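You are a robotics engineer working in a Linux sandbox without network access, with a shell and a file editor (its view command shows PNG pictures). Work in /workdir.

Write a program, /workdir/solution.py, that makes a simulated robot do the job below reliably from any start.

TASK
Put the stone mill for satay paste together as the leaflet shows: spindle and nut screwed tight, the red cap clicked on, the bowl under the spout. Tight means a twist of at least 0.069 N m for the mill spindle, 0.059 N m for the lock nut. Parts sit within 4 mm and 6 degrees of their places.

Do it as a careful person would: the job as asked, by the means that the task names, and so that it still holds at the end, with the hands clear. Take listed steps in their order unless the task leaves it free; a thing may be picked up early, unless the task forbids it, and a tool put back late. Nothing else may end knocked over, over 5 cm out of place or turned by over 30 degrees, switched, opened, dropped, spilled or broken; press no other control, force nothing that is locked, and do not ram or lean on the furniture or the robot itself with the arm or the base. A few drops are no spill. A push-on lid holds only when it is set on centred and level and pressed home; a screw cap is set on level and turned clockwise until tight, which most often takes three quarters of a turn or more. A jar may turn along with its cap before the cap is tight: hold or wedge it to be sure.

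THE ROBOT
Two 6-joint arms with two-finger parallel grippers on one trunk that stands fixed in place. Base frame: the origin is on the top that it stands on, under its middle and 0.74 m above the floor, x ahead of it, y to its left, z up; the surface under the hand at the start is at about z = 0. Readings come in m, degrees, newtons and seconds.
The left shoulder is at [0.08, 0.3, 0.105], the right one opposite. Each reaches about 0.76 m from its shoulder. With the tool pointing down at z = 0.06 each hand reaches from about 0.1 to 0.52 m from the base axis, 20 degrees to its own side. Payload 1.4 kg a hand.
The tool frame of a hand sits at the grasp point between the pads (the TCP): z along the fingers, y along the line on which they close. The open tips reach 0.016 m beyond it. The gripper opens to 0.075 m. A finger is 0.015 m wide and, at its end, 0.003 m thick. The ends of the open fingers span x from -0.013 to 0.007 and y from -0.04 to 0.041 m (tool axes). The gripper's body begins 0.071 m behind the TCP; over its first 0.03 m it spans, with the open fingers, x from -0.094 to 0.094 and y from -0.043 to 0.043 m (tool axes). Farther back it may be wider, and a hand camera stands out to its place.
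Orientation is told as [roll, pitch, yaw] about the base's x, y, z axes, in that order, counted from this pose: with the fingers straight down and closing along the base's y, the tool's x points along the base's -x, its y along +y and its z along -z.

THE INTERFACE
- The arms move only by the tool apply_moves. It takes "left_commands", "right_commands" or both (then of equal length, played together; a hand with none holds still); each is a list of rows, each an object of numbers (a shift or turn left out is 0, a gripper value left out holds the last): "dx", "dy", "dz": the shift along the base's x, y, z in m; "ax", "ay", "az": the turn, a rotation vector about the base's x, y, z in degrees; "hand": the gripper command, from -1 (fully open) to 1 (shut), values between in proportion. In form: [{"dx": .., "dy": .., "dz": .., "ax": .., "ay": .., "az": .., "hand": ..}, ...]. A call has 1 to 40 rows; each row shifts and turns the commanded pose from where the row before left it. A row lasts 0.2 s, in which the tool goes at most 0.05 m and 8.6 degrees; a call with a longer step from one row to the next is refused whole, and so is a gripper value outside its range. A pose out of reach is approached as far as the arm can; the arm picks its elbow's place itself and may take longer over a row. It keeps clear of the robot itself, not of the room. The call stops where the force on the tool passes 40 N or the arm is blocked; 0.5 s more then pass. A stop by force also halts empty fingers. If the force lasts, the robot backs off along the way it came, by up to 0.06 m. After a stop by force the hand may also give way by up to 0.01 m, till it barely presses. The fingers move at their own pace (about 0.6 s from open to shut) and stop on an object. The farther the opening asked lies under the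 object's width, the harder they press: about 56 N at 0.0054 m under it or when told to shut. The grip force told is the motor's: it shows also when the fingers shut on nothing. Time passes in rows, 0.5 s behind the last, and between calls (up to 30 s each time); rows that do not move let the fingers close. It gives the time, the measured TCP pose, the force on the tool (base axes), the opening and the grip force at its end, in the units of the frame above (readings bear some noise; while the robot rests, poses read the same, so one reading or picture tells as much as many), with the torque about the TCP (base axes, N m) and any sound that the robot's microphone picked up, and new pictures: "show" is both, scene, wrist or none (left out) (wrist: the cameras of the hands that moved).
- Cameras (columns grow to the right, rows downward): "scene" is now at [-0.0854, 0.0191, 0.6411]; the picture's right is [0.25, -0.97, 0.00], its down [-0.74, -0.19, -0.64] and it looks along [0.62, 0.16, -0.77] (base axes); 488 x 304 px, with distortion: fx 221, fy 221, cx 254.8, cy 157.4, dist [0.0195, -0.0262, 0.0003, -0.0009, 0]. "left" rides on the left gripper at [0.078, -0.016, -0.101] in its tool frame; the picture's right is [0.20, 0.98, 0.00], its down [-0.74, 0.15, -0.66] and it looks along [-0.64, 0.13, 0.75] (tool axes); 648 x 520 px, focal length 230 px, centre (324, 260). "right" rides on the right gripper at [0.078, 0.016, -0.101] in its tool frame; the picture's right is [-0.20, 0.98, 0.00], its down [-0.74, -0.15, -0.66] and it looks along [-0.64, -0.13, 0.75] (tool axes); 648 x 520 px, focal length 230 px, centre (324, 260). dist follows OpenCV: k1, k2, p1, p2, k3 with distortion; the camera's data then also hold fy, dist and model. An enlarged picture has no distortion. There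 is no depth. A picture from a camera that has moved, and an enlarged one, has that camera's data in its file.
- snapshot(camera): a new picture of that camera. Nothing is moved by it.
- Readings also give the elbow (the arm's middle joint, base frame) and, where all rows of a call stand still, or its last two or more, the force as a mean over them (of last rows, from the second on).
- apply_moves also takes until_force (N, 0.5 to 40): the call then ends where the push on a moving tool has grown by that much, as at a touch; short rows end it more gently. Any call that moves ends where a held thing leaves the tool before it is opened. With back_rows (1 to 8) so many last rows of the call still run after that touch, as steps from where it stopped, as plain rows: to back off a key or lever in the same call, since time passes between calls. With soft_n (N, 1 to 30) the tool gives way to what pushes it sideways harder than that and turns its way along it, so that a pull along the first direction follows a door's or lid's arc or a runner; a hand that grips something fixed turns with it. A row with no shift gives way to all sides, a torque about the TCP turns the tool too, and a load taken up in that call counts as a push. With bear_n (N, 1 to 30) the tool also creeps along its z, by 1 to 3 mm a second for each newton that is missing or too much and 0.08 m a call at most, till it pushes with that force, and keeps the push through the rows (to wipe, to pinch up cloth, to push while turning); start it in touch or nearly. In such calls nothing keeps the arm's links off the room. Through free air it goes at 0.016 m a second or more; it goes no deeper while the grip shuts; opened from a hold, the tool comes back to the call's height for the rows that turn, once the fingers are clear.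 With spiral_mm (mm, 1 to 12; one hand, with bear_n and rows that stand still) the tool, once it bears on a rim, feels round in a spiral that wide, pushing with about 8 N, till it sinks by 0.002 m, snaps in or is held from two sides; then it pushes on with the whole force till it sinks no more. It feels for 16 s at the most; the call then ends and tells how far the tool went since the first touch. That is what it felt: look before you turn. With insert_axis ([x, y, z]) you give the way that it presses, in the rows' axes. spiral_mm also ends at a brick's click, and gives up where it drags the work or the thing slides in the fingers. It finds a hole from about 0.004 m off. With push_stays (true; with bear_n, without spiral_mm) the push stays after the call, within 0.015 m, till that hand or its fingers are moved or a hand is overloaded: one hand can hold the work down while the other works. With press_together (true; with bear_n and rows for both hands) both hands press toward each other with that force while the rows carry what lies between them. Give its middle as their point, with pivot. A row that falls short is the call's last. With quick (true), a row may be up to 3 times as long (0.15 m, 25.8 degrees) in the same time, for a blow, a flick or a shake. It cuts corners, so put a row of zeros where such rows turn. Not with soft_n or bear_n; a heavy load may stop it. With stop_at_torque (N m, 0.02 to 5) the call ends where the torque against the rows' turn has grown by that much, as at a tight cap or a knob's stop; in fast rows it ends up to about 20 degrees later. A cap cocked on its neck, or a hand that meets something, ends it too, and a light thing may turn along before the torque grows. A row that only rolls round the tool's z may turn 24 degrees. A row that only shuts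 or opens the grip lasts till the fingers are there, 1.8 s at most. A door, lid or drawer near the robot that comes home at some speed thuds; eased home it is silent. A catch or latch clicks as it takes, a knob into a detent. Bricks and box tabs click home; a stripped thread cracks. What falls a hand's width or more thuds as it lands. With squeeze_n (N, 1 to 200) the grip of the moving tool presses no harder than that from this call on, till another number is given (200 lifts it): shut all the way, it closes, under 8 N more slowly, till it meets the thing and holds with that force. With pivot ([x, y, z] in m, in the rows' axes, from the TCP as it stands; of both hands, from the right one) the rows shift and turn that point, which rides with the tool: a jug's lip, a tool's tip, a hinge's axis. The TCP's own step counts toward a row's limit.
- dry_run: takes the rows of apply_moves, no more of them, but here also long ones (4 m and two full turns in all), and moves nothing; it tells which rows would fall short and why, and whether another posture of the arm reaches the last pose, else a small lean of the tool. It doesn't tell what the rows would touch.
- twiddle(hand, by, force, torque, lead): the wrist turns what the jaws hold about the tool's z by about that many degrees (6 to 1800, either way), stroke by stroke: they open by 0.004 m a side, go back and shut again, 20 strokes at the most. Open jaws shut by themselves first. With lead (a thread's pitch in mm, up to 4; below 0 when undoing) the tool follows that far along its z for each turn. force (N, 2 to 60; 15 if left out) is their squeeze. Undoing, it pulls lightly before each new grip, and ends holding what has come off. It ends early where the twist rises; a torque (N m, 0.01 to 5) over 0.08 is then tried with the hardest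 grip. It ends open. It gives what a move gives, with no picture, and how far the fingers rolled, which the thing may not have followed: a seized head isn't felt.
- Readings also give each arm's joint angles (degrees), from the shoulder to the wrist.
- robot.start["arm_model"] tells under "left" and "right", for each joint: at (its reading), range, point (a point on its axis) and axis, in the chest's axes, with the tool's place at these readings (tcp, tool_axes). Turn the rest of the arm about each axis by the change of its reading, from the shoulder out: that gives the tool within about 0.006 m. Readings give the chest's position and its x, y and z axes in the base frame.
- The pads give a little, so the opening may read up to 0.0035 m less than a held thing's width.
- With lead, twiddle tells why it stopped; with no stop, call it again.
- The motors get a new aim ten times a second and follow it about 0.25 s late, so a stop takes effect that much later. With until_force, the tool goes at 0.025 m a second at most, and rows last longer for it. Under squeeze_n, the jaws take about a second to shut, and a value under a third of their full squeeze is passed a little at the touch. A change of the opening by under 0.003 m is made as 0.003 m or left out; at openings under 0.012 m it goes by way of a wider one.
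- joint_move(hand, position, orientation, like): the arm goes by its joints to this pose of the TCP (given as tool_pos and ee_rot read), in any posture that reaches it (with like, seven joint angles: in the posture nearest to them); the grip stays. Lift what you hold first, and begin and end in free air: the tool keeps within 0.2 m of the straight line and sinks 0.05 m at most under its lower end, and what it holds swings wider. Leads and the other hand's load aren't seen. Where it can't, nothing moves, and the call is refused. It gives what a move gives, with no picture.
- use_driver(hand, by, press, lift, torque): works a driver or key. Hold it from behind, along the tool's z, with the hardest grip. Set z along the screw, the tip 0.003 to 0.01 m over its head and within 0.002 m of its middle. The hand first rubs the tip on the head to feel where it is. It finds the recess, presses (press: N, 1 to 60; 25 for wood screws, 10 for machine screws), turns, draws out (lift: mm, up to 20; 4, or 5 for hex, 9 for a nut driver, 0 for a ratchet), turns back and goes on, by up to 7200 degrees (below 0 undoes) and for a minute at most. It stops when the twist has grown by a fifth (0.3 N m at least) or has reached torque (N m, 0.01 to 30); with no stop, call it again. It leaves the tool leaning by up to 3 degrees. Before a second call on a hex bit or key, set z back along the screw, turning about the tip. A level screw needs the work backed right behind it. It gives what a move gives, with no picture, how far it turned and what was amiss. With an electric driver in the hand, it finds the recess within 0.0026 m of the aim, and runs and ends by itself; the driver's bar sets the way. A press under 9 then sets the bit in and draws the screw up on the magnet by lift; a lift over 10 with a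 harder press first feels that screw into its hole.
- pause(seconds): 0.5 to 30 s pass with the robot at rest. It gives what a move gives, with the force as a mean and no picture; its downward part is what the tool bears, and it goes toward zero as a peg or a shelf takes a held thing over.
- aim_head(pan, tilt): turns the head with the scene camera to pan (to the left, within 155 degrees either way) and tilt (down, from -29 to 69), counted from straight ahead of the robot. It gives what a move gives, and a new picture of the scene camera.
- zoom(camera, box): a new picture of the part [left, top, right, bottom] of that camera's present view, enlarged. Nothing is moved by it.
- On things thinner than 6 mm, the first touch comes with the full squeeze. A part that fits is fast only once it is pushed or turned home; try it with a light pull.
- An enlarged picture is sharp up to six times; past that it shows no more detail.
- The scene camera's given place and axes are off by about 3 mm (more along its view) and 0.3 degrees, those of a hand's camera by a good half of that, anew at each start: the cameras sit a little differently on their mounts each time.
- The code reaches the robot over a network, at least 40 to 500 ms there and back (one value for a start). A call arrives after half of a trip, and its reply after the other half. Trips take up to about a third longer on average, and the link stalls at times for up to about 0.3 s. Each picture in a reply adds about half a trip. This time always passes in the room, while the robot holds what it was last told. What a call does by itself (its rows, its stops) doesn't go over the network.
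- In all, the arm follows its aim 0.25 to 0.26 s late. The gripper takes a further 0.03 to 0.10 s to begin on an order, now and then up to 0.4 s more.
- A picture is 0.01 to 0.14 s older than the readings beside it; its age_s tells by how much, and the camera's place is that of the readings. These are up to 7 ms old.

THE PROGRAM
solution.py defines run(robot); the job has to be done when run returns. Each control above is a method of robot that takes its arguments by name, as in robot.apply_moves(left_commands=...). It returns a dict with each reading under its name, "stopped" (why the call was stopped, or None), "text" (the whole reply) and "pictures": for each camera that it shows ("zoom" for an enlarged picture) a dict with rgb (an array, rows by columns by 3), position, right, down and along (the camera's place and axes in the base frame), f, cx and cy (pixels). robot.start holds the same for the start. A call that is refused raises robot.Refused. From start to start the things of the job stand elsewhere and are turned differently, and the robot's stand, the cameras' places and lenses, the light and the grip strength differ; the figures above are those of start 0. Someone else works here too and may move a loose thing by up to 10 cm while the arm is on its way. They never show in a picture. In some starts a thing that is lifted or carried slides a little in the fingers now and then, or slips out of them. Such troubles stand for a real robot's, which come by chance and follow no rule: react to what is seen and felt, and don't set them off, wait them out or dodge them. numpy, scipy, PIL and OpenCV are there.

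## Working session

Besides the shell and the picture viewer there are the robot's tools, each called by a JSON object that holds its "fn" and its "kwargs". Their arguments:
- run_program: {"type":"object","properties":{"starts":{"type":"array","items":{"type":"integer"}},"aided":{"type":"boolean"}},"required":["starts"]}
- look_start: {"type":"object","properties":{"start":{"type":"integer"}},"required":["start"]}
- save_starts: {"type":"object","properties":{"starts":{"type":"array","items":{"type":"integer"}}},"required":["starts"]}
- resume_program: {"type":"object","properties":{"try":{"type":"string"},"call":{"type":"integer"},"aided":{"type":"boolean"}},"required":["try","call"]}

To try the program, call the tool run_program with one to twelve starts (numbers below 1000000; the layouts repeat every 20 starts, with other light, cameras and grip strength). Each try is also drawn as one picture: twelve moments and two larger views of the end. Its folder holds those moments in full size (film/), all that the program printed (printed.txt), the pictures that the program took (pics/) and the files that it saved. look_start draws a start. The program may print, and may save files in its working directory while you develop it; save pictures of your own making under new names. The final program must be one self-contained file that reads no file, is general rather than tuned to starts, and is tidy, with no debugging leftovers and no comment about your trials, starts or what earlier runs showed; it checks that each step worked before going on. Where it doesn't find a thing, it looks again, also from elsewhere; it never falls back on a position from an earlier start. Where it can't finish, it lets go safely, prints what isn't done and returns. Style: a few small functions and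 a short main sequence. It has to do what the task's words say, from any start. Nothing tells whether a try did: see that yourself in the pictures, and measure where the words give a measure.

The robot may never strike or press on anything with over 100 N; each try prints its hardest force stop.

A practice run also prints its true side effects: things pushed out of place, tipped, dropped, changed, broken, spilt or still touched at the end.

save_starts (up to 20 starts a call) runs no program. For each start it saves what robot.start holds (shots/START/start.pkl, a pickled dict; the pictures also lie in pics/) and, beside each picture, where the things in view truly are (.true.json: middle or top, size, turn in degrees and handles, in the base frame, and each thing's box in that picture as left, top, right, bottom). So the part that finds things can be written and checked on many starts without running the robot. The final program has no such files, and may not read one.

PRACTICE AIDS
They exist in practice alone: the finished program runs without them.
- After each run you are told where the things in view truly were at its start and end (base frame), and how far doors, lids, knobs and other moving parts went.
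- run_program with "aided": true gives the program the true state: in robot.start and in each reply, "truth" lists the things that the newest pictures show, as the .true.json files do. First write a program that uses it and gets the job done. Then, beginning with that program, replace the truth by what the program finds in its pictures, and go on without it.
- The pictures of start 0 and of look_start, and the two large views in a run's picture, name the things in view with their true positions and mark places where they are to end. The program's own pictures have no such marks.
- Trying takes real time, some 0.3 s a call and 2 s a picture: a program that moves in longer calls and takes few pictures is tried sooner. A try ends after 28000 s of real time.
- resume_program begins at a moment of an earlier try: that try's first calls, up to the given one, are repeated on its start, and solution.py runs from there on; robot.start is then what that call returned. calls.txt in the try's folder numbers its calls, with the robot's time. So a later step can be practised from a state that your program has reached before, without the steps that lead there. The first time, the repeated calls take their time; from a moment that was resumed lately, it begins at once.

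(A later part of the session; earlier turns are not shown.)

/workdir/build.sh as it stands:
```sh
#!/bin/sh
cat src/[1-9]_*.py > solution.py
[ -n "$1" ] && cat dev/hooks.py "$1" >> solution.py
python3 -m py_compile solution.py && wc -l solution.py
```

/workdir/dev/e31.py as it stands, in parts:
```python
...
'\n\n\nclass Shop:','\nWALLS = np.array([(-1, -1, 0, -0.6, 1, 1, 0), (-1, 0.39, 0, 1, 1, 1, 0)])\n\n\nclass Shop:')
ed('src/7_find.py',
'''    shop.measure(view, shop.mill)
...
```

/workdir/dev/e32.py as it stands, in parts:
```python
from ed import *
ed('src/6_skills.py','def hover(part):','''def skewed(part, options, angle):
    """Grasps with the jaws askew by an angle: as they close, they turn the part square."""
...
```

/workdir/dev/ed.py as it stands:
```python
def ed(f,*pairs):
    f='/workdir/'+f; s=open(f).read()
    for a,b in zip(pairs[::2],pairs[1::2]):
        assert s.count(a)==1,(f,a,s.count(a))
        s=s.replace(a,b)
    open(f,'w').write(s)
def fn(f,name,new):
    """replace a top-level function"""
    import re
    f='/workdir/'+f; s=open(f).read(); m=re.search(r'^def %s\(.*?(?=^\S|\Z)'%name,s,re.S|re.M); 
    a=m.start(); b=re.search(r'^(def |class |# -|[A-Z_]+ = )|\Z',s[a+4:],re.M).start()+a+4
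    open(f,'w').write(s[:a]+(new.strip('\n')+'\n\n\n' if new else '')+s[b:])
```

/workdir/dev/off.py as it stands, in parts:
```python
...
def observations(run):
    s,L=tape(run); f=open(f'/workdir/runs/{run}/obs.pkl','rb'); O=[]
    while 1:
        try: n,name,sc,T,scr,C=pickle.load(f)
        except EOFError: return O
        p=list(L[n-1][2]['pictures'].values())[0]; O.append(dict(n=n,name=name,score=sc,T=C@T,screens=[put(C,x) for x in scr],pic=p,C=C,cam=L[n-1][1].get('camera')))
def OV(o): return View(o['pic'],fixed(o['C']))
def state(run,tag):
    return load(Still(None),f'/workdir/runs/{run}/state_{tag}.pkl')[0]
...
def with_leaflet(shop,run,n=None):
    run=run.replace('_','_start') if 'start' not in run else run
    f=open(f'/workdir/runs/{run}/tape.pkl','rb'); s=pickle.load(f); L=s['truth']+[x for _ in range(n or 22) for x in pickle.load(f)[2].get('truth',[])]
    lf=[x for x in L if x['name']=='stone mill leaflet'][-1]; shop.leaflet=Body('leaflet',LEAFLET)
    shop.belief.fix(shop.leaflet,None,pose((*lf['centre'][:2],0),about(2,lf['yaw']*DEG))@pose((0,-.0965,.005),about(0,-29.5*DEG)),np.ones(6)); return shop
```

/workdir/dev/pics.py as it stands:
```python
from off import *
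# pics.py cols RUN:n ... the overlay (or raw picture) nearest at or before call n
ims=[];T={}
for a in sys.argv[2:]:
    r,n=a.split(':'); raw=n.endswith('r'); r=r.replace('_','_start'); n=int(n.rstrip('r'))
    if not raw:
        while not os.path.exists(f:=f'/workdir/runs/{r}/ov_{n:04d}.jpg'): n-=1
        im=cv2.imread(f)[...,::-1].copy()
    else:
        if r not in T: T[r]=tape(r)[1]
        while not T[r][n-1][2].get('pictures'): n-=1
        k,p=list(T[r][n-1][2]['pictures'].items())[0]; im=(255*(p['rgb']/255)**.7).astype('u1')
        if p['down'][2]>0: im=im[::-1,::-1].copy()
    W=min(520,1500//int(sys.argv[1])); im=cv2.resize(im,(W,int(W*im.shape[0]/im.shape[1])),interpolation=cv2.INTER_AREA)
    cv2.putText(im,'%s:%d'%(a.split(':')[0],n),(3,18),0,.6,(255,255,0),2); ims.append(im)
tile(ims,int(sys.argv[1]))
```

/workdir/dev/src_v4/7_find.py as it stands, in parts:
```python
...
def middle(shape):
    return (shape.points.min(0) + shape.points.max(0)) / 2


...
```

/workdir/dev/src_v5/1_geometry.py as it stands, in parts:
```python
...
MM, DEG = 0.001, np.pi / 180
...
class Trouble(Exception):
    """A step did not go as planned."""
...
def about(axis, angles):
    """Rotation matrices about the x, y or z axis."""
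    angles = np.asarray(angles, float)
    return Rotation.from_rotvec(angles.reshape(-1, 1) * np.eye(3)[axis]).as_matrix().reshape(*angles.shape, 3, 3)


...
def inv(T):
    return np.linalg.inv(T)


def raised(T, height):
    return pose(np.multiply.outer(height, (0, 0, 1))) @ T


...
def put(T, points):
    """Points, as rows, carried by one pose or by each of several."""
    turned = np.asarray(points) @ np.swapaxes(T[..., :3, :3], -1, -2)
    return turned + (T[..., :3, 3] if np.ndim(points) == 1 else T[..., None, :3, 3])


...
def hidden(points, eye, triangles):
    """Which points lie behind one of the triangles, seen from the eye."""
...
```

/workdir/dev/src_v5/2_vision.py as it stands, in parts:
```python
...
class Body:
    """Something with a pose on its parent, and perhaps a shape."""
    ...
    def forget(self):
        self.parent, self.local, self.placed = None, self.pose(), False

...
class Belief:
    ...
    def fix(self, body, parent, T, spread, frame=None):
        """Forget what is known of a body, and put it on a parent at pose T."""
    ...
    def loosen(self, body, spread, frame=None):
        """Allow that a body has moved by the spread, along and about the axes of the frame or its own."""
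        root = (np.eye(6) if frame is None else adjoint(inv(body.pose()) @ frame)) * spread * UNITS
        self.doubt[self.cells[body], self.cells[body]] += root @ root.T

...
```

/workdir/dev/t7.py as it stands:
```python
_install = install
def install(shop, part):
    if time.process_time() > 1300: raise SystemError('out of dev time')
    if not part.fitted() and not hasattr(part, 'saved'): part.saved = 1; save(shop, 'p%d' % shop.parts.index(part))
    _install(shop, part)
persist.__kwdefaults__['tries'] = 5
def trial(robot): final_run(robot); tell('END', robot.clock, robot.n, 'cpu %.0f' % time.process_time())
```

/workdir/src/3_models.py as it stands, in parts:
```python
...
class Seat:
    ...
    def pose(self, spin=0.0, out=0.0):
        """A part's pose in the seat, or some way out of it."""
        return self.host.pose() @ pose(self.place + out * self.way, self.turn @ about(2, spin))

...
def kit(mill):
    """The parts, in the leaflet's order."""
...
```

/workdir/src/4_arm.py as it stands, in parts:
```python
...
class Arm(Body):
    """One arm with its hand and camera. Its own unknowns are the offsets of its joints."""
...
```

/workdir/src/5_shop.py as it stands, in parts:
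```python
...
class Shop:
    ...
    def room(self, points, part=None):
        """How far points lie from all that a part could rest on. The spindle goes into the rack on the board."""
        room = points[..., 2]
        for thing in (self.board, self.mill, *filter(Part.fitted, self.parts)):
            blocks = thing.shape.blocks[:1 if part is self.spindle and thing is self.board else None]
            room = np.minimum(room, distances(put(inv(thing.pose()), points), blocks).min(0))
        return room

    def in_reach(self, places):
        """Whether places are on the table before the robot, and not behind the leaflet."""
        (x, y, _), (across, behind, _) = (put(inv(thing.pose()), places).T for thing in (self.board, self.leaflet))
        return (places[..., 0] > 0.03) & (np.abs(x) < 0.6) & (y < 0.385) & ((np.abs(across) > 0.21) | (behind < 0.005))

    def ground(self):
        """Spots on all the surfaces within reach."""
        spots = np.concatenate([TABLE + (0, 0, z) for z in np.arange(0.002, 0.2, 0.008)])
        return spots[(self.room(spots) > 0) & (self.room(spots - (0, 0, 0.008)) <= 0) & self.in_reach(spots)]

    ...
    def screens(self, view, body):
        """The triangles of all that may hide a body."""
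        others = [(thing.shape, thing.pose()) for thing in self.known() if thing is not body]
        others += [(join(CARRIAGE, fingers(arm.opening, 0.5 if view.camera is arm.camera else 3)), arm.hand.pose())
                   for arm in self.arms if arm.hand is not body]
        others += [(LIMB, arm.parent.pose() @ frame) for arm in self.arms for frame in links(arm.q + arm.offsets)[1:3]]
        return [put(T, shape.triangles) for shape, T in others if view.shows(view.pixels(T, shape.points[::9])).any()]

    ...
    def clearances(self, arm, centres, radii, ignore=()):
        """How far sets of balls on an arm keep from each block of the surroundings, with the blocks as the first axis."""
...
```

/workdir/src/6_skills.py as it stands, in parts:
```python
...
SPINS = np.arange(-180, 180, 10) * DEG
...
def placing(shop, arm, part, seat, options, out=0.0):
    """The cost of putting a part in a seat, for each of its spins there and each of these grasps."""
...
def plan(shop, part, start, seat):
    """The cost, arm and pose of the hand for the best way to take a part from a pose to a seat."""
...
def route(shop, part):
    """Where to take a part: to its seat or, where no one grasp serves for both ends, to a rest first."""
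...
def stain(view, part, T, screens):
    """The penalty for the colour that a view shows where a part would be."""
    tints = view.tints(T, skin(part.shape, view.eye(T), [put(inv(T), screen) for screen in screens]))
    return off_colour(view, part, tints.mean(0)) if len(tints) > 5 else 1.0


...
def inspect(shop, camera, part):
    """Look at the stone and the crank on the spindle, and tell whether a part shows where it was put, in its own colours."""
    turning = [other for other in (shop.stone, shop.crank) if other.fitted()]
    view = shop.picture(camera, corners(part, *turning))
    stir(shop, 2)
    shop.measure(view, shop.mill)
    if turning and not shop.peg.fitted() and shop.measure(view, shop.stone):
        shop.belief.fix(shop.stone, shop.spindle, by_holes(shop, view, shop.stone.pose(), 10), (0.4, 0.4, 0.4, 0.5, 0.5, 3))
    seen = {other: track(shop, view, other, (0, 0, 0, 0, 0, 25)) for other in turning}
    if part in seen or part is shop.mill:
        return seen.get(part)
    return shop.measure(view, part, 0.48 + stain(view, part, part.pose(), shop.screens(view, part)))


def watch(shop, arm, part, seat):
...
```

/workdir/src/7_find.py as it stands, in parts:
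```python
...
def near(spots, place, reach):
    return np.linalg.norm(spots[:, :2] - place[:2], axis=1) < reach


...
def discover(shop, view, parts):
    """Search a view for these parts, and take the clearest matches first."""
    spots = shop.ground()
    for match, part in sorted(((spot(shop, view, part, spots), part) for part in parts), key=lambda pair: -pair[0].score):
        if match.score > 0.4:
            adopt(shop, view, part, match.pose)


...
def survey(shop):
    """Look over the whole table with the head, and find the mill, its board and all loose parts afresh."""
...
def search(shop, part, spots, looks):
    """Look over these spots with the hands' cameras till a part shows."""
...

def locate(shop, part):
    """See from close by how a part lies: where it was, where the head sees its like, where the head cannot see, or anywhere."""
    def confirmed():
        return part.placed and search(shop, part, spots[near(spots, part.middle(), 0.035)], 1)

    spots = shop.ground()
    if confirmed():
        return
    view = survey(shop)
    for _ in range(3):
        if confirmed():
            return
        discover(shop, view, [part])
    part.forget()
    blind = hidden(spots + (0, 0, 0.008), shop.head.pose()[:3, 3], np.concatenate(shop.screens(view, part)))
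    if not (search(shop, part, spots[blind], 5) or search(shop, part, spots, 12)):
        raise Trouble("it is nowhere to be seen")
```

```bash
cd /workdir && export OMP_NUM_THREADS=1 OPENBLAS_NUM_THREADS=1; grep -v "  mv " runs/031_start57/log.txt | awk '$1>=345 && $1<=369 || $1>=446' | cut -c1-150;  python3 dev/pics.py 3 031_57:351 031_57:351r 031_57:448 031_57:449
```

```text
349 1702s see right f230 mill 0.69 [ 0.97  0.73  0.51 -0.09  0.05 -0.23] 
349 1702s see right f230 board 0.66 [-0.14 -0.45 -0.2  -0.07 -0.03 -0.04] 
350 1702s see right f305 mill 0.71 [ 0.09  0.12  0.11 -0.    0.01 -0.04] 
350 1702s see right f305 upper stone 0.92 [-0.18  0.01  0.05  0.02 -0.01 -0.01] 
350 1702s see right f305 crank arm 0.75 [-0.   -0.11 -0.39 -0.01 -0.91 -0.48] 
350 1702s see right f305 bowl 0.58 [ 0.83 -0.65  1.59  0.23  0.3   0.01] 
352 1710s see scene f1218 mill 0.77 [-0.28 -0.45  0.    0.   -0.    0.08] 
352 1710s see scene f1218 upper stone 0.69 [ 0.02 -0.11 -0.   -0.   -0.   -0.85] 
352 1710s see scene f1218 crank arm 0.78 [-0.01  0.11  0.27 -0.13  0.61  0.24] 
352 1710s see scene f1218 bowl 0.63 [-0.33  0.49 -0.95  0.53  0.07 -0.06] 
352 1710s TRUTH upper stone [0.413, 0.025, 0.124] -91.0 0 belief [413.09  27.91 123.47] out -0.5 spin -0.4
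352 1710s TRUTH crank arm [0.412, -0.021, 0.182] -91.0 2 belief [412.04 -18.17 181.7 ] out 0.2 spin -0.4
352 1710s TRUTH bowl [0.414, -0.097, 0.039] 174.0 0 belief [414.04 -94.23  39.22] out -0.1 spin 119.5
353 1710s see scene f1243 mill 0.78 [-0.01 -0.    0.   -0.   -0.    0.05] 
353 1710s see scene f1243 upper stone 0.70 [ 0.03 -0.11 -0.   -0.   -0.    0.5 ] 
353 1710s see scene f1243 crank arm 0.79 [-0.01  0.01  0.17 -0.05  0.4   0.29] 
353 1710s see scene f1243 drive peg 0.42 [ 0.  0.  0. -0.  0.  0.] MISS
354 1710s see scene f1078 mill 0.80 [-0.01  0.    0.    0.    0.    0.  ] 
367 1710s see scene f1012 board 0.72 [-0.    0.01 -0.01 -0.    0.    0.  ] 
367 1710s see scene f1012 mill 0.84 [-0.01 -0.02  0.    0.    0.    0.  ] 
368 1710s see scene f247 leaflet 0.90 [-2.56 -0.65  4.2   0.19  0.14 -0.28] 
368 1710s see scene f1012 leaflet 0.99 [ 0.45  3.6  -1.16 -0.07 -0.06  0.1 ] 
368 1710s MATCH scene drive peg 0.50 3
368 1710s MATCH scene drive peg 0.50 3
368 1710s MATCH scene drive peg 0.50 3
368 1710s MATCH scene drive peg 0.50 3
447 2002s see left f230 mill 0.72 [-0.27 -0.49  0.13 -0.12  0.14  0.08] 
447 2002s see left f230 board 0.68 [-0.13 -0.17  0.05 -0.08  0.14  0.13] 
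447 2002s LOOK drive peg left 53 145 0.81 15
448 2002s MATCH left drive peg 0.87 23
448 2002s see left f700 drive peg 0.83 [ 0.15  0.14 -0.1   0.26 -0.29 -0.29] 
448 2002s FOUND drive peg 0.87 23 [411.14 -10.19 145.79] tilt 0 in seat
450 2012s see scene f1243 drive peg 0.73 [ 0.51  0.59  0.32  0.24 -0.35 -2.46] 
450 2012s TRUTH drive peg [0.412, -0.012, 0.146] 105.0 2 belief [411.48  -9.71 146.12] out -0.4 spin 87.2
451 2012s see scene f1243 mill 0.76 [ 0.   -0.05  0.    0.   -0.    0.02] 
451 2012s see scene f1243 upper stone 0.69 [ 0.03 -0.   -0.02 -0.11 -0.04 -0.41] 
451 2012s see scene f1243 crank arm 0.78 [-0.03 -0.07  0.02 -0.01  0.05  0.01] 
451 2012s see scene f1243 feed hopper 0.86 [ 0.06 -0.12  0.07  0.17 -0.16  0.12] 
452 2012s see scene f1207 mill 0.76 [-0.01  0.    0.   -0.   -0.    0.03] 
452 2012s see scene f1207 upper stone 0.67 [-0.05  0.02 -0.03 -0.06 -0.01  0.86] 
452 2012s see scene f1207 crank arm 0.77 [-0.01 -0.06  0.02 -0.01  0.04  0.04] 
452 2012s see scene f1207 bowl 0.64 [-0.14  0.12 -0.06  0.11  0.04 -0.04] 
452 2012s DONE 2012.1 452
```

```bash
cd /workdir && export OMP_NUM_THREADS=1 OPENBLAS_NUM_THREADS=1; python3 dev/pics.py 3 031_57:353 031_57:353r 031_57:450;  cd dev; cat > l12.py <<'E'
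from off import *
import glob
P={p.name:p for p in kit(Body())}
# score and stain of seated parts in the head's final looks
for run in sorted(glob.glob('/workdir/runs/03[01]_start*')):
    run=run.split('/')[-1]; O=observations(run)
    try: shop=state(run,'p10')
    except FileNotFoundError: continue
    out=[]
    for o in O:
        if o['name'] in('drive peg','feed hopper','bowl') and o['cam']=='scene' and o['n']>O[-1]['n']-(8 if run[2]=='0' else 110):
            v=OV(o); v.camera.wood=shop.head.wood; out.append('%s %.2f-%.2f'%(o['name'][-4:],o['score'],stain(v,P[o['name']],o['T'],o['screens'])))
    print(run,*out)
E
python3 l12.py
```

```text
030_start22
030_start27 bowl 0.62-0.01  peg 0.68-0.00 pper 0.85-0.00 bowl 0.64-0.01
030_start34
030_start41 bowl 0.65-0.01  peg 0.54-0.05 pper 0.89-0.01 bowl 0.64-0.01
030_start43  peg 0.91-0.14  peg 0.79-0.04 pper 0.87-0.00 bowl 0.63-0.03
030_start49 bowl 0.65-0.00  peg 0.72-0.04 pper 0.89-0.06 bowl 0.66-0.00
030_start58 bowl 0.62-0.01  peg 0.58-0.01 pper 0.81-0.00 bowl 0.62-0.02
030_start60 bowl 0.65-0.00  peg 0.66-0.11 pper 0.91-0.00 bowl 0.66-0.00
030_start65 bowl 0.63-0.01  peg 0.52-0.05 pper 0.86-0.00 bowl 0.64-0.01
030_start77 bowl 0.65-0.03  peg 0.74-0.09 pper 0.91-0.01 bowl 0.65-0.03
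031_start57 bowl 0.55-0.25 bowl 0.55-0.01 bowl 0.63-0.01  peg 0.42-0.04  peg 0.73-0.03 pper 0.86-0.01 bowl 0.64-0.01
```

View /tmp/a.png

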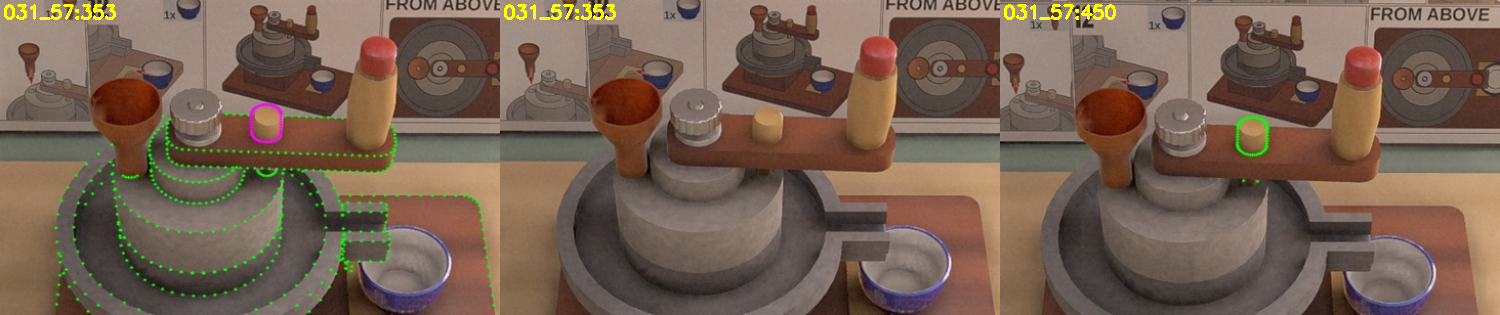

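```bash
cd /workdir/dev && export OMP_NUM_THREADS=1 OPENBLAS_NUM_THREADS=1; cat > e33.py <<'E'
from ed import *
fn('src/7_find.py','locate','''
def locate(shop, part):
    """See from close by how a part lies: where it was, where the head sees its like, where the head cannot see, or anywhere."""
    def lies_near(place):
        return search(shop, part, spots[near(spots, place, 0.035)], 1)

    spots, last = shop.ground(), part.middle()
    if part.placed and lies_near(last):
        return
    view = survey(shop)
    for _ in range(3):
        if part.placed and lies_near(part.middle()):
            return
        discover(shop, view, [part])
    part.forget()
    blind = hidden(spots + (0, 0, 0.008), shop.head.pose()[:3, 3], np.concatenate(shop.screens(view, part)))
    if not (part.tried and lies_near(last) or search(shop, part, spots[blind], 5) or search(shop, part, spots, 12)):
        raise Trouble("it is nowhere to be seen")
''')
ed('src/6_skills.py','''        return seen.get(part)
''','''        return seen.get(part)
    if part is shop.peg:
        shop.belief.loosen(part, (0.5, 0.5, 0.5, 1.5, 1.5, 0))
''')
E
python3 e33.py; cd ..; for d in runs/02[0-9]_start* runs/03*_start*; do grep -H "slipped out\|does not show in\|turned in the f\|left the tool" $d/log.txt 2>/dev/null | sed 's/runs.//; s/.log.txt//; s/ mv .*stopped/ stopped/' | cut -c1-130; done
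```

```text
020_start9:1208 1716s   stopped in row 3 (right hand): the held thing left the tool; the commanded pose is now the measured one
021_start26:1156 1884s   stopped in row 30 (left hand): the held thing left the tool; the commanded pose is now the measured one
021_start35:792 1606s   stopped in row 1 (left hand): the held thing left the tool; the commanded pose is now the measured one
024_start32:1237 1731s bowl: it does not show in the fingers
024_start75:360 596s   stopped in row 5 (left hand): the held thing left the tool; the commanded pose is now the measured one
024_start77:395 767s crank arm: it does not show in the fingers
029_start77:84 884s crank arm: it does not show in the fingers
030_start22:416 688s upper stone: it has turned in the fingers
030_start22:829 1219s   stopped in row 7 (left hand): the held thing left the tool; the commanded pose is now the measured one
030_start22:1318 1937s   stopped in row 12 (right hand): the held thing left the tool; the commanded pose is now the measured one
030_start60:762 1167s   stopped in row 5 (left hand): the held thing left the tool; the commanded pose is now the measured one
```

```bash
cd /workdir/dev && export OMP_NUM_THREADS=1 OPENBLAS_NUM_THREADS=1; cat > c1.py <<'E'
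from off import *
Arm.allows=lambda s,T: True
# planner coverage for dropped parts
rng=np.random.default_rng(int(sys.argv[1]))
LIE={0:[90],1:[0],2:[0],3:[0,105,-105],4:[96],5:[0],6:[0,180,30],7:[0,90],8:[0,90,180],9:[103,180],10:[0,180,75]}
for rep in range(int(sys.argv[2])):
  run=['030_start41','030_start60','030_start49','030_start58','030_start27'][rep%5]
  for k in LIE:
    for tilt in LIE[k]:
        shop=with_leaflet(state(run,'p%d'%k),run); p=shop.parts[k]; p.tried=[]
        a,b=p.middle(),p.seat.pose()[:3,3]
        for _ in range(200):
            xy=(a+(b-a)*rng.uniform(0,1))[:2]+rng.normal(0,.07,2)
            R=about(2,rng.uniform(0,7))@about(0,tilt*DEG); T=pose((*xy,0.05),R)@pose(-middle(p.shape))
            pts=put(T,p.shape.points[::3]); low=pts[:,2].min()
            z=[z for z in (0,.009,.0226) if shop.room(pts+(0,0,z-low+.0005),p).min()>0]
            if z and shop.in_reach(pts).all() and shop.clearances(shop.arms[0],(pts+(0,0,z[0]-low+.001))[None],np.zeros(len(pts)),[p]).min()>0 and (z[0]==0 or shop.room(put(T,middle(p.shape))[None]*(1,1,0)+(0,0,z[0]-.002))[0]<0): break
        shop.belief.fix(p,None,raised(T,z[0]-low),np.ones(6)); t0=time.time(); out=[]
        for hop in range(3):
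            seat=route(shop,p); c,arm,H=plan(shop,p,p.pose(),seat); out.append('%.1f%s'%(c,'' if seat is p.seat else '(t%.0f)'%(np.arccos(seat.turn[2,2])/DEG)))
            if not arm or seat is p.seat: break
            g=inv(p.pose())@H; sp=SPINS[placing(shop,arm,p,seat,g[None])[:,0].argmin()]; shop.belief.fix(p,shop.board,seat.pose(sp),np.ones(6))
        print('%-12s t%4d'%(p.name,tilt),'board xy',np.round(put(inv(shop.board.pose()),put(T,middle(p.shape)))[:2]*1e3),'z',z[0],'OK ' if arm and seat is p.seat else 'BAD',*out,'%.0fs'%(time.time()-t0),flush=True)
E
(nice -n 19 python3 c1.py 1 8 > /tmp/c1.txt 2>&1 &) ; sleep 45; cat /tmp/c1.txt; cd ..; ./build.sh dev/t7.py; cp -r src dev/src_v6
```

```text
spindle      t  90 board xy [-223.   72.] z 0.009 BAD inf 11s
brass ring   t   0 board xy [-170.  -15.] z 0.009 OK  4.3 1s
upper stone  t   0 board xy [-38. -94.] z 0.009 OK  3.4 1s
crank arm    t   0 board xy [  76. -153.] z 0.009 OK  0.1 1s
crank arm    t 105 board xy [91.  4.] z 0.0226 BAD inf 1s
crank arm    t-105 board xy [124. -50.] z 0.009 OK  3.5 0s
drive peg    t  96 board xy [-311.   32.] z 0.009 OK  5.5 1s
white washer t   0 board xy [25. -9.] z 0.0226 OK  36.5(t0) 4.1 2s
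lock nut     t   0 board xy [-107.   -6.] z 0.0226 BAD inf 7s
lock nut     t 180 board xy [ -93. -109.] z 0.009 OK  5.3(t90) 1.0 10s
lock nut     t  30 board xy [-45. -35.] z 0.0226 BAD inf 7s
crank grip   t   0 board xy [260. -64.] z 0.009 OK  0.1 1s
crank grip   t  90 board xy [284.  -9.] z 0.009 OK  1.5 1s
red cap      t   0 board xy [64. -1.] z 0.0226 OK  5.9 1s
1759 solution.py
```

{"fn": "run_program", "kwargs": {"starts": [97,59,82,50,51,52,54,56,66,68,84,93], "aided": true}}

```text
start 97: the program ran to its end; ended at 2114 s after 1217 calls; force stops 0; side effects: none; picture: runs/032_start97/film.png
truly, at the start (base frame, m): brass bearing ring middle [0.274, 0.185, 0.019], turned -90.0 degrees; upper millstone middle [0.353, 0.334, 0.034], turned 47.0 degrees; crank arm middle [0.244, -0.205, 0.046], turned 60.0 degrees; drive peg middle [0.45, 0.183, 0.036], turned -160.0 degrees; white washer middle [0.274, 0.12, 0.018], turned -90.0 degrees; crank grip middle [0.562, -0.024, 0.025], turned -79.0 degrees; feed hopper middle [0.374, 0.192, 0.039], turned 89.0 degrees; small blue bowl middle [0.51, -0.274, 0.025], turned 144.0 degrees; mill spindle middle [0.474, 0.345, 0.055], turned -90.0 degrees; lock nut middle [0.322, 0.208, 0.016], turned 119.0 degrees; grip cap middle [0.209, -0.062, 0.016], turned 62.0 degrees; stone mill base middle [0.414, -0.02, 0.054], turned -90.0 degrees; stone mill board middle [0.374, -0.015, 0.014], turned -90.0 degrees; stone mill leaflet middle [0.669, -0.015, 0.133], turned -90.0 degrees
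truly, at the end (base frame, m): upper millstone middle [0.413, 0.026, 0.124], turned -91.0 degrees; crank arm middle [0.413, -0.02, 0.182], turned -90.0 degrees; drive peg middle [0.413, -0.012, 0.146], turned 95.0 degrees; white washer middle [0.414, 0.024, 0.163], turned 164.0 degrees; crank grip middle [0.413, -0.065, 0.182], turned -24.0 degrees; feed hopper middle [0.414, 0.062, 0.15], turned 39.0 degrees; small blue bowl middle [0.414, -0.097, 0.039], turned -116.0 degrees; mill spindle middle [0.414, 0.025, 0.135], turned 172.0 degrees; lock nut middle [0.414, 0.025, 0.172], turned 102.0 degrees; grip cap middle [0.413, -0.066, 0.214], turned 53.0 degrees
The mill is put together.
END 2110.9 1217 cpu 205

start 59: the program ran to its end; ended at 1959 s after 1512 calls; force stops 1, the hardest at 40 N; side effects: none; picture: runs/032_start59/film.png
truly, at the start (base frame, m): brass bearing ring middle [0.274, 0.285, 0.019], turned -90.0 degrees; upper millstone middle [0.234, 0.385, 0.034], turned 38.0 degrees; crank arm middle [0.167, -0.188, 0.035], turned -100.0 degrees; drive peg middle [0.542, 0.379, 0.036], turned 104.0 degrees; white washer middle [0.274, 0.22, 0.018], turned -90.0 degrees; crank grip middle [0.463, -0.144, 0.033], turned -72.0 degrees; feed hopper middle [0.456, 0.526, 0.03], turned 57.0 degrees; small blue bowl middle [0.498, -0.249, 0.025], turned -127.0 degrees; mill spindle middle [0.474, 0.445, 0.055], turned -90.0 degrees; lock nut middle [0.288, -0.111, 0.016], turned 42.0 degrees; grip cap middle [0.251, -0.013, 0.016], turned -151.0 degrees; fire extinguisher middle [-0.199, 0.609, 0.02], turned 0.0 degrees; stone mill base middle [0.414, 0.08, 0.054], turned -90.0 degrees; stone mill board middle [0.374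, 0.085, 0.014], turned -90.0 degrees; stone mill leaflet middle [0.665, 0.041, 0.133], turned -92.0 degrees
truly, at the end (base frame, m): upper millstone middle [0.414, 0.124, 0.124], turned -89.0 degrees; crank arm middle [0.414, 0.078, 0.182], turned -91.0 degrees; drive peg middle [0.415, 0.087, 0.146], turned 19.0 degrees; white washer middle [0.414, 0.124, 0.163], turned -180.0 degrees; crank grip middle [0.412, 0.033, 0.182], turned -26.0 degrees; feed hopper middle [0.414, 0.161, 0.15], turned -28.0 degrees; small blue bowl middle [0.414, 0.004, 0.039], turned -86.0 degrees; mill spindle middle [0.414, 0.124, 0.135], turned -140.0 degrees; lock nut middle [0.414, 0.124, 0.172], turned 73.0 degrees; grip cap middle [0.413, 0.032, 0.214], turned -121.0 degrees; stone mill base middle [0.414, 0.079, 0.054], turned -90.0 degrees
crank arm: the arm met something
crank grip: it does not go in
The mill is put together.
END 1957.3 1512 cpu 275

start 82: the program ran to its end; ended at 1629 s after 1124 calls; force stops 0; side effects: none; picture: runs/032_start82/film.png
truly, at the start (base frame, m): brass bearing ring middle [0.224, 0.135, 0.019], turned -90.0 degrees; upper millstone middle [0.293, 0.315, 0.034], turned 164.0 degrees; crank arm middle [0.253, -0.319, 0.046], turned 91.0 degrees; drive peg middle [0.435, 0.379, 0.027], turned -134.0 degrees; white washer middle [0.224, 0.07, 0.018], turned -90.0 degrees; crank grip middle [0.49, -0.229, 0.033], turned 50.0 degrees; feed hopper middle [0.186, 0.237, 0.039], turned 47.0 degrees; small blue bowl middle [0.436, -0.303, 0.025], turned 93.0 degrees; mill spindle middle [0.424, 0.295, 0.055], turned -90.0 degrees; lock nut middle [0.263, 0.194, 0.016], turned 88.0 degrees; grip cap middle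 [0.203, -0.135, 0.016], turned -34.0 degrees; stone mill base middle [0.364, -0.07, 0.054], turned -90.0 degrees; stone mill board middle [0.324, -0.065, 0.014], turned -90.0 degrees; stone mill leaflet middle [0.619, -0.071, 0.133], turned -90.0 degrees
truly, at the end (base frame, m): upper millstone middle [0.364, -0.024, 0.124], turned -91.0 degrees; crank arm middle [0.364, -0.071, 0.182], turned -90.0 degrees; drive peg middle [0.364, -0.062, 0.146], turned 121.0 degrees; white washer middle [0.364, -0.026, 0.163], turned 164.0 degrees; crank grip middle [0.365, -0.117, 0.182], turned 82.0 degrees; feed hopper middle [0.365, 0.013, 0.15], turned -26.0 degrees; small blue bowl middle [0.363, -0.148, 0.039], turned 120.0 degrees; mill spindle middle [0.364, -0.025, 0.135], turned -137.0 degrees; lock nut middle [0.364, -0.025, 0.172], turned 48.0 degrees; grip cap middle [0.364, -0.117, 0.214], turned -38.0 degrees
The mill is put together.
END 1628.0 1124 cpu 189

start 50: the program ran to its end; ended at 1992 s after 1297 calls; force stops 0; side effects: none; picture: runs/032_start50/film.png
truly, at the start (base frame, m): brass bearing ring middle [0.274, 0.185, 0.019], turned -90.0 degrees; upper millstone middle [0.305, 0.345, 0.034], turned 22.0 degrees; crank arm middle [0.226, -0.275, 0.044], turned -175.0 degrees; drive peg middle [0.441, 0.284, 0.036], turned -109.0 degrees; white washer middle [0.274, 0.12, 0.018], turned -90.0 degrees; crank grip middle [0.539, -0.238, 0.033], turned 127.0 degrees; small blue bowl middle [0.447, -0.374, 0.025], turned -112.0 degrees; mill spindle middle [0.474, 0.345, 0.055], turned -90.0 degrees; lock nut middle [0.311, -0.212, 0.016], turned 45.0 degrees; grip cap middle [0.236, -0.155, 0.016], turned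 130.0 degrees; stone mill base middle [0.414, -0.02, 0.054], turned -90.0 degrees; stone mill board middle [0.374, -0.015, 0.014], turned -90.0 degrees; stone mill leaflet middle [0.669, -0.015, 0.133], turned -90.0 degrees
truly, at the end (base frame, m): upper millstone middle [0.413, 0.025, 0.124], turned -93.0 degrees; crank arm middle [0.414, -0.021, 0.182], turned -90.0 degrees; drive peg middle [0.413, -0.012, 0.146], turned 173.0 degrees; white washer middle [0.414, 0.024, 0.163], turned 131.0 degrees; crank grip middle [0.414, -0.067, 0.182], turned 172.0 degrees; feed hopper middle [0.415, 0.061, 0.15], turned 180.0 degrees; small blue bowl middle [0.414, -0.096, 0.039], turned -70.0 degrees; mill spindle middle [0.414, 0.025, 0.135], turned -140.0 degrees; lock nut middle [0.414, 0.025, 0.172], turned 42.0 degrees; grip cap middle [0.414, -0.067, 0.214], turned 78.0 degrees
lock nut: the fingers missed it
The mill is put together.
END 1989.8 1297 cpu 214

start 51: the program ran to its end; ended at 1959 s after 1080 calls; force stops 0; side effects: none; picture: runs/032_start51/film.png
truly, at the start (base frame, m): brass bearing ring middle [0.274, 0.185, 0.019], turned -90.0 degrees; upper millstone middle [0.332, 0.347, 0.034], turned -65.0 degrees; crank arm middle [0.233, -0.285, 0.048], turned 126.0 degrees; drive peg middle [0.523, 0.337, 0.036], turned 172.0 degrees; white washer middle [0.274, 0.12, 0.018], turned -90.0 degrees; crank grip middle [0.353, -0.263, 0.033], turned -179.0 degrees; feed hopper middle [0.225, 0.253, 0.039], turned 171.0 degrees; small blue bowl middle [0.42, -0.217, 0.025], turned -92.0 degrees; mill spindle middle [0.474, 0.345, 0.055], turned -90.0 degrees; lock nut middle [0.285, 0.018, 0.016], turned 21.0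 degrees; grip cap middle [0.27, -0.153, 0.016], turned -35.0 degrees; stone mill base middle [0.414, -0.02, 0.054], turned -90.0 degrees; stone mill board middle [0.374, -0.015, 0.014], turned -90.0 degrees; stone mill leaflet middle [0.662, 0.032, 0.133], turned -91.0 degrees
truly, at the end (base frame, m): upper millstone middle [0.415, 0.025, 0.124], turned -89.0 degrees; crank arm middle [0.413, -0.021, 0.182], turned -91.0 degrees; drive peg middle [0.414, -0.012, 0.147], turned 91.0 degrees; white washer middle [0.414, 0.024, 0.163], turned 144.0 degrees; crank grip middle [0.413, -0.066, 0.182], turned -145.0 degrees; feed hopper middle [0.415, 0.061, 0.15], turned 153.0 degrees; small blue bowl middle [0.414, -0.098, 0.039], turned -91.0 degrees; mill spindle middle [0.415, 0.025, 0.135], turned -135.0 degrees; lock nut middle [0.415, 0.025, 0.172], turned 14.0 degrees; grip cap middle [0.412, -0.067, 0.214], turned -93.0 degrees
The mill is put together.
END 1955.7 1080 cpu 189

start 52: the program ran to its end; ended at 1879 s after 1091 calls; force stops 0; side effects: none; picture: runs/032_start52/film.png
truly, at the start (base frame, m): brass bearing ring middle [0.274, 0.235, 0.019], turned -90.0 degrees; upper millstone middle [0.407, 0.292, 0.034], turned 86.0 degrees; crank arm middle [0.317, -0.204, 0.044], turned 137.0 degrees; drive peg middle [0.463, 0.191, 0.036], turned -110.0 degrees; white washer middle [0.274, 0.17, 0.018], turned -90.0 degrees; crank grip middle [0.538, -0.23, 0.033], turned -24.0 degrees; feed hopper middle [0.431, 0.478, 0.03], turned -41.0 degrees; small blue bowl middle [0.516, -0.161, 0.025], turned 113.0 degrees; lock nut middle [0.145, 0.149, 0.007], turned 54.0 degrees; grip cap middle [0.217, 0.034, 0.016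], turned -125.0 degrees; stone mill base middle [0.414, 0.03, 0.054], turned -90.0 degrees; stone mill board middle [0.374, 0.035, 0.014], turned -90.0 degrees; stone mill leaflet middle [0.669, 0.035, 0.133], turned -90.0 degrees
truly, at the end (base frame, m): upper millstone middle [0.414, 0.075, 0.124], turned -89.0 degrees; crank arm middle [0.413, 0.029, 0.182], turned -90.0 degrees; drive peg middle [0.414, 0.038, 0.146], turned -163.0 degrees; white washer middle [0.414, 0.074, 0.163], turned 155.0 degrees; crank grip middle [0.413, -0.016, 0.182], turned 8.0 degrees; feed hopper middle [0.414, 0.112, 0.15], turned -128.0 degrees; small blue bowl middle [0.414, -0.046, 0.039], turned -153.0 degrees; mill spindle middle [0.414, 0.075, 0.135], turned -132.0 degrees; lock nut middle [0.414, 0.075, 0.172], turned -18.0 degrees; grip cap middle [0.413, -0.017, 0.214], turned -170.0 degrees
The mill is put together.
END 1875.9 1091 cpu 174

start 54: the program ran to its end; ended at 1871 s after 1267 calls; force stops 0; side effects: none; picture: runs/032_start54/film.png
truly, at the start (base frame, m): brass bearing ring middle [0.274, 0.135, 0.019], turned -90.0 degrees; upper millstone middle [0.346, 0.342, 0.034], turned 134.0 degrees; crank arm middle [0.261, -0.286, 0.049], turned 11.0 degrees; drive peg middle [0.506, 0.291, 0.036], turned -142.0 degrees; white washer middle [0.274, 0.07, 0.018], turned -90.0 degrees; crank grip middle [0.51, -0.269, 0.033], turned -169.0 degrees; feed hopper middle [0.391, 0.129, 0.039], turned 135.0 degrees; small blue bowl middle [0.386, -0.372, 0.025], turned 17.0 degrees; mill spindle middle [0.474, 0.295, 0.055], turned -90.0 degrees; lock nut middle [0.243, 0.188, 0.016], turned -49.0 degrees; grip cap middle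 [0.218, -0.138, 0.016], turned 147.0 degrees; stone mill base middle [0.414, -0.07, 0.054], turned -90.0 degrees; stone mill board middle [0.374, -0.065, 0.014], turned -90.0 degrees; stone mill leaflet middle [0.664, -0.004, 0.133], turned -89.0 degrees
truly, at the end (base frame, m): upper millstone middle [0.413, -0.024, 0.124], turned -89.0 degrees; crank arm middle [0.413, -0.07, 0.182], turned -90.0 degrees; drive peg middle [0.413, -0.061, 0.146], turned 124.0 degrees; white washer middle [0.413, -0.025, 0.163], turned 101.0 degrees; crank grip middle [0.413, -0.115, 0.182], turned -137.0 degrees; feed hopper middle [0.413, 0.013, 0.15], turned 105.0 degrees; small blue bowl middle [0.414, -0.146, 0.039], turned -162.0 degrees; mill spindle middle [0.413, -0.025, 0.135], turned -128.0 degrees; lock nut middle [0.413, -0.025, 0.172], turned -78.0 degrees; grip cap middle [0.413, -0.116, 0.214], turned 153.0 degrees
white washer: it does not sit in its place
The mill is put together.
END 1869.2 1267 cpu 232

start 56: the program ran to its end; ended at 1720 s after 1235 calls; force stops 0; side effects: none; picture: runs/032_start56/film.png
truly, at the start (base frame, m): brass bearing ring middle [0.274, 0.185, 0.019], turned -90.0 degrees; upper millstone middle [0.31, 0.374, 0.034], turned -178.0 degrees; crank arm middle [0.275, -0.257, 0.051], turned 81.0 degrees; white washer middle [0.274, 0.12, 0.018], turned -90.0 degrees; crank grip middle [0.471, -0.268, 0.033], turned 106.0 degrees; feed hopper middle [0.379, 0.176, 0.039], turned -144.0 degrees; small blue bowl middle [0.388, -0.279, 0.025], turned 81.0 degrees; mill spindle middle [0.474, 0.345, 0.055], turned -90.0 degrees; lock nut middle [0.324, 0.215, 0.016], turned 83.0 degrees; grip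 cap middle [0.232, -0.154, 0.016], turned -104.0 degrees; stone mill base middle [0.414, -0.02, 0.054], turned -90.0 degrees; stone mill board middle [0.374, -0.015, 0.014], turned -90.0 degrees; stone mill leaflet middle [0.661, -0.069, 0.133], turned -91.0 degrees
truly, at the end (base frame, m): upper millstone middle [0.414, 0.025, 0.124], turned -90.0 degrees; crank arm middle [0.413, -0.021, 0.182], turned -90.0 degrees; drive peg middle [0.413, -0.012, 0.146], turned 142.0 degrees; white washer middle [0.414, 0.024, 0.163], turned 159.0 degrees; crank grip middle [0.413, -0.066, 0.182], turned 146.0 degrees; feed hopper middle [0.414, 0.062, 0.15], turned 174.0 degrees; small blue bowl middle [0.413, -0.097, 0.039], turned 89.0 degrees; mill spindle middle [0.414, 0.025, 0.135], turned -140.0 degrees; lock nut middle [0.414, 0.025, 0.172], turned 64.0 degrees; grip cap middle [0.413, -0.067, 0.214], turned -81.0 degrees
The mill is put together.
END 1718.9 1235 cpu 181

start 66: the program ran to its end; ended at 2352 s after 1318 calls; force stops 0; side effects: none; picture: runs/032_start66/film.png
truly, at the start (base frame, m): brass bearing ring middle [0.274, 0.135, 0.019], turned -90.0 degrees; upper millstone middle [0.329, 0.323, 0.034], turned 137.0 degrees; crank arm middle [0.273, -0.295, 0.051], turned 95.0 degrees; drive peg middle [0.348, 0.23, 0.036], turned -148.0 degrees; white washer middle [0.274, 0.07, 0.018], turned -90.0 degrees; crank grip middle [0.524, -0.107, 0.033], turned -177.0 degrees; feed hopper middle [0.512, 0.34, 0.039], turned 41.0 degrees; small blue bowl middle [0.4, -0.44, 0.025], turned 146.0 degrees; mill spindle middle [0.474, 0.295, 0.055], turned -90.0 degrees; lock nut middle [0.194, 0.032, 0.009], turned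 9.0 degrees; grip cap middle [0.264, -0.129, 0.016], turned 18.0 degrees; stone mill base middle [0.414, -0.07, 0.054], turned -90.0 degrees; stone mill board middle [0.374, -0.065, 0.014], turned -90.0 degrees; stone mill leaflet middle [0.664, -0.065, 0.133], turned -89.0 degrees
truly, at the end (base frame, m): upper millstone middle [0.414, -0.025, 0.124], turned -90.0 degrees; crank arm middle [0.412, -0.071, 0.182], turned -91.0 degrees; drive peg middle [0.413, -0.062, 0.146], turned -137.0 degrees; white washer middle [0.414, -0.026, 0.163], turned -113.0 degrees; crank grip middle [0.411, -0.115, 0.182], turned 149.0 degrees; feed hopper middle [0.414, 0.012, 0.15], turned -23.0 degrees; small blue bowl middle [0.415, -0.148, 0.039], turned -170.0 degrees; mill spindle middle [0.414, -0.025, 0.135], turned -129.0 degrees; lock nut middle [0.414, -0.025, 0.172], turned -120.0 degrees; grip cap middle [0.41, -0.117, 0.214], turned -11.0 degrees
The mill is put together.
END 2348.5 1318 cpu 260

start 68: the program ran to its end; ended at 2423 s after 1430 calls; force stops 1, the hardest at 41 N; side effects: none; picture: runs/032_start68/film.png
truly, at the start (base frame, m): brass bearing ring middle [0.274, 0.185, 0.019], turned -90.0 degrees; upper millstone middle [0.353, 0.338, 0.034], turned 144.0 degrees; crank arm middle [0.193, -0.197, 0.042], turned 151.0 degrees; drive peg middle [0.5, 0.429, 0.007], turned 32.0 degrees; white washer middle [0.274, 0.12, 0.018], turned -90.0 degrees; crank grip middle [0.563, -0.124, 0.025], turned -102.0 degrees; feed hopper middle [0.492, 0.166, 0.039], turned -102.0 degrees; small blue bowl middle [0.378, -0.247, 0.025], turned 95.0 degrees; mill spindle middle [0.474, 0.345, 0.055], turned -90.0 degrees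; lock nut middle [0.293, 0.07, 0.016], turned 127.0 degrees; grip cap middle [0.194, -0.009, 0.011], turned 104.0 degrees; stone mill base middle [0.414, -0.02, 0.054], turned -90.0 degrees; stone mill board middle [0.374, -0.015, 0.014], turned -90.0 degrees; stone mill leaflet middle [0.669, -0.015, 0.133], turned -90.0 degrees
truly, at the end (base frame, m): upper millstone middle [0.414, 0.026, 0.124], turned -89.0 degrees; crank arm middle [0.414, -0.021, 0.182], turned -90.0 degrees; drive peg middle [0.414, -0.012, 0.146], turned -98.0 degrees; white washer middle [0.413, 0.025, 0.163], turned 170.0 degrees; crank grip middle [0.414, -0.066, 0.182], turned -32.0 degrees; feed hopper middle [0.413, 0.063, 0.15], turned -141.0 degrees; small blue bowl middle [0.415, -0.098, 0.039], turned 87.0 degrees; mill spindle middle [0.413, 0.026, 0.135], turned 109.0 degrees; lock nut middle [0.413, 0.026, 0.172], turned 114.0 degrees; grip cap middle [0.414, -0.066, 0.214], turned -45.0 degrees
drive peg: the arm met something
The mill is put together.
END 2422.3 1430 cpu 235

start 84: the program ran to its end; ended at 2594 s after 1734 calls; force stops 0; side effects: none; picture: runs/032_start84/film.png
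truly, at the start (base frame, m): brass bearing ring middle [0.274, 0.185, 0.019], turned -90.0 degrees; upper millstone middle [0.3, 0.302, 0.034], turned 140.0 degrees; crank arm middle [0.212, -0.199, 0.044], turned -136.0 degrees; drive peg middle [0.343, 0.398, 0.012], turned 72.0 degrees; white washer middle [0.274, 0.12, 0.018], turned -90.0 degrees; crank grip middle [0.404, -0.24, 0.033], turned 14.0 degrees; feed hopper middle [0.405, 0.252, 0.039], turned -156.0 degrees; small blue bowl middle [0.45, -0.323, 0.025], turned -108.0 degrees; mill spindle middle [0.474, 0.345, 0.055], turned -90.0 degrees; lock nut middle [0.279, -0.041, 0.016], turned 23.0 degrees; grip cap middle [0.158, -0.014, 0.009], turned 86.0 degrees; stone mill base middle [0.414, -0.02, 0.054], turned -90.0 degrees; stone mill leaflet middle [0.663, -0.122, 0.133], turned -88.0 degrees; stone mill board middle [0.374, -0.015, 0.014], turned -90.0 degrees
truly, at the end (base frame, m): upper millstone middle [0.414, 0.024, 0.124], turned -94.0 degrees; crank arm middle [0.413, -0.022, 0.182], turned -90.0 degrees; drive peg middle [0.413, -0.013, 0.147], turned -116.0 degrees; white washer middle [0.414, 0.023, 0.163], turned 138.0 degrees; crank grip middle [0.414, -0.067, 0.182], turned 99.0 degrees; feed hopper middle [0.416, 0.061, 0.15], turned 150.0 degrees; small blue bowl middle [0.414, -0.097, 0.039], turned -66.0 degrees; mill spindle middle [0.414, 0.024, 0.135], turned -142.0 degrees; lock nut middle [0.414, 0.024, 0.172], turned 53.0 degrees; grip cap middle [0.414, -0.068, 0.214], turned -142.0 degrees
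crank grip: the arm does not get there
red cap: the arm does not get there
red cap: the arm does not get there
The mill is put together.
END 2591.6 1734 cpu 300

start 93: the program ran to its end; ended at 1892 s after 1247 calls; force stops 0; side effects: none; picture: runs/032_start93/film.png
truly, at the start (base frame, m): brass bearing ring middle [0.274, 0.185, 0.019], turned -90.0 degrees; upper millstone middle [0.498, 0.421, 0.03], turned 89.0 degrees; crank arm middle [0.28, -0.149, 0.044], turned 77.0 degrees; drive peg middle [0.397, 0.43, 0.027], turned 172.0 degrees; white washer middle [0.274, 0.12, 0.018], turned -90.0 degrees; crank grip middle [0.384, -0.344, 0.033], turned -95.0 degrees; feed hopper middle [0.339, 0.262, 0.039], turned 80.0 degrees; small blue bowl middle [0.46, -0.387, 0.025], turned 175.0 degrees; mill spindle middle [0.474, 0.345, 0.055], turned -90.0 degrees; lock nut middle [0.123, 0.051, 0.007], turned 177.0 degrees; grip cap middle [0.159, -0.019, 0.007], turned 14.0 degrees; stone mill base middle [0.414, -0.02, 0.054], turned -90.0 degrees; stone mill board middle [0.374, -0.015, 0.014], turned -90.0 degrees; stone mill leaflet middle [0.661, -0.005, 0.133], turned -89.0 degrees
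truly, at the end (base frame, m): upper millstone middle [0.414, 0.025, 0.124], turned -90.0 degrees; crank arm middle [0.413, -0.021, 0.182], turned -91.0 degrees; drive peg middle [0.413, -0.012, 0.146], turned 69.0 degrees; white washer middle [0.414, 0.024, 0.163], turned -145.0 degrees; crank grip middle [0.413, -0.066, 0.182], turned -47.0 degrees; feed hopper middle [0.414, 0.062, 0.15], turned 28.0 degrees; small blue bowl middle [0.414, -0.096, 0.039], turned -146.0 degrees; mill spindle middle [0.414, 0.025, 0.135], turned -140.0 degrees; lock nut middle [0.414, 0.025, 0.172], turned 66.0 degrees; grip cap middle [0.412, -0.067, 0.214], turned -24.0 degrees
lock nut: it does not lie as it did
The mill is put together.
END 1889.9 1247 cpu 213
```

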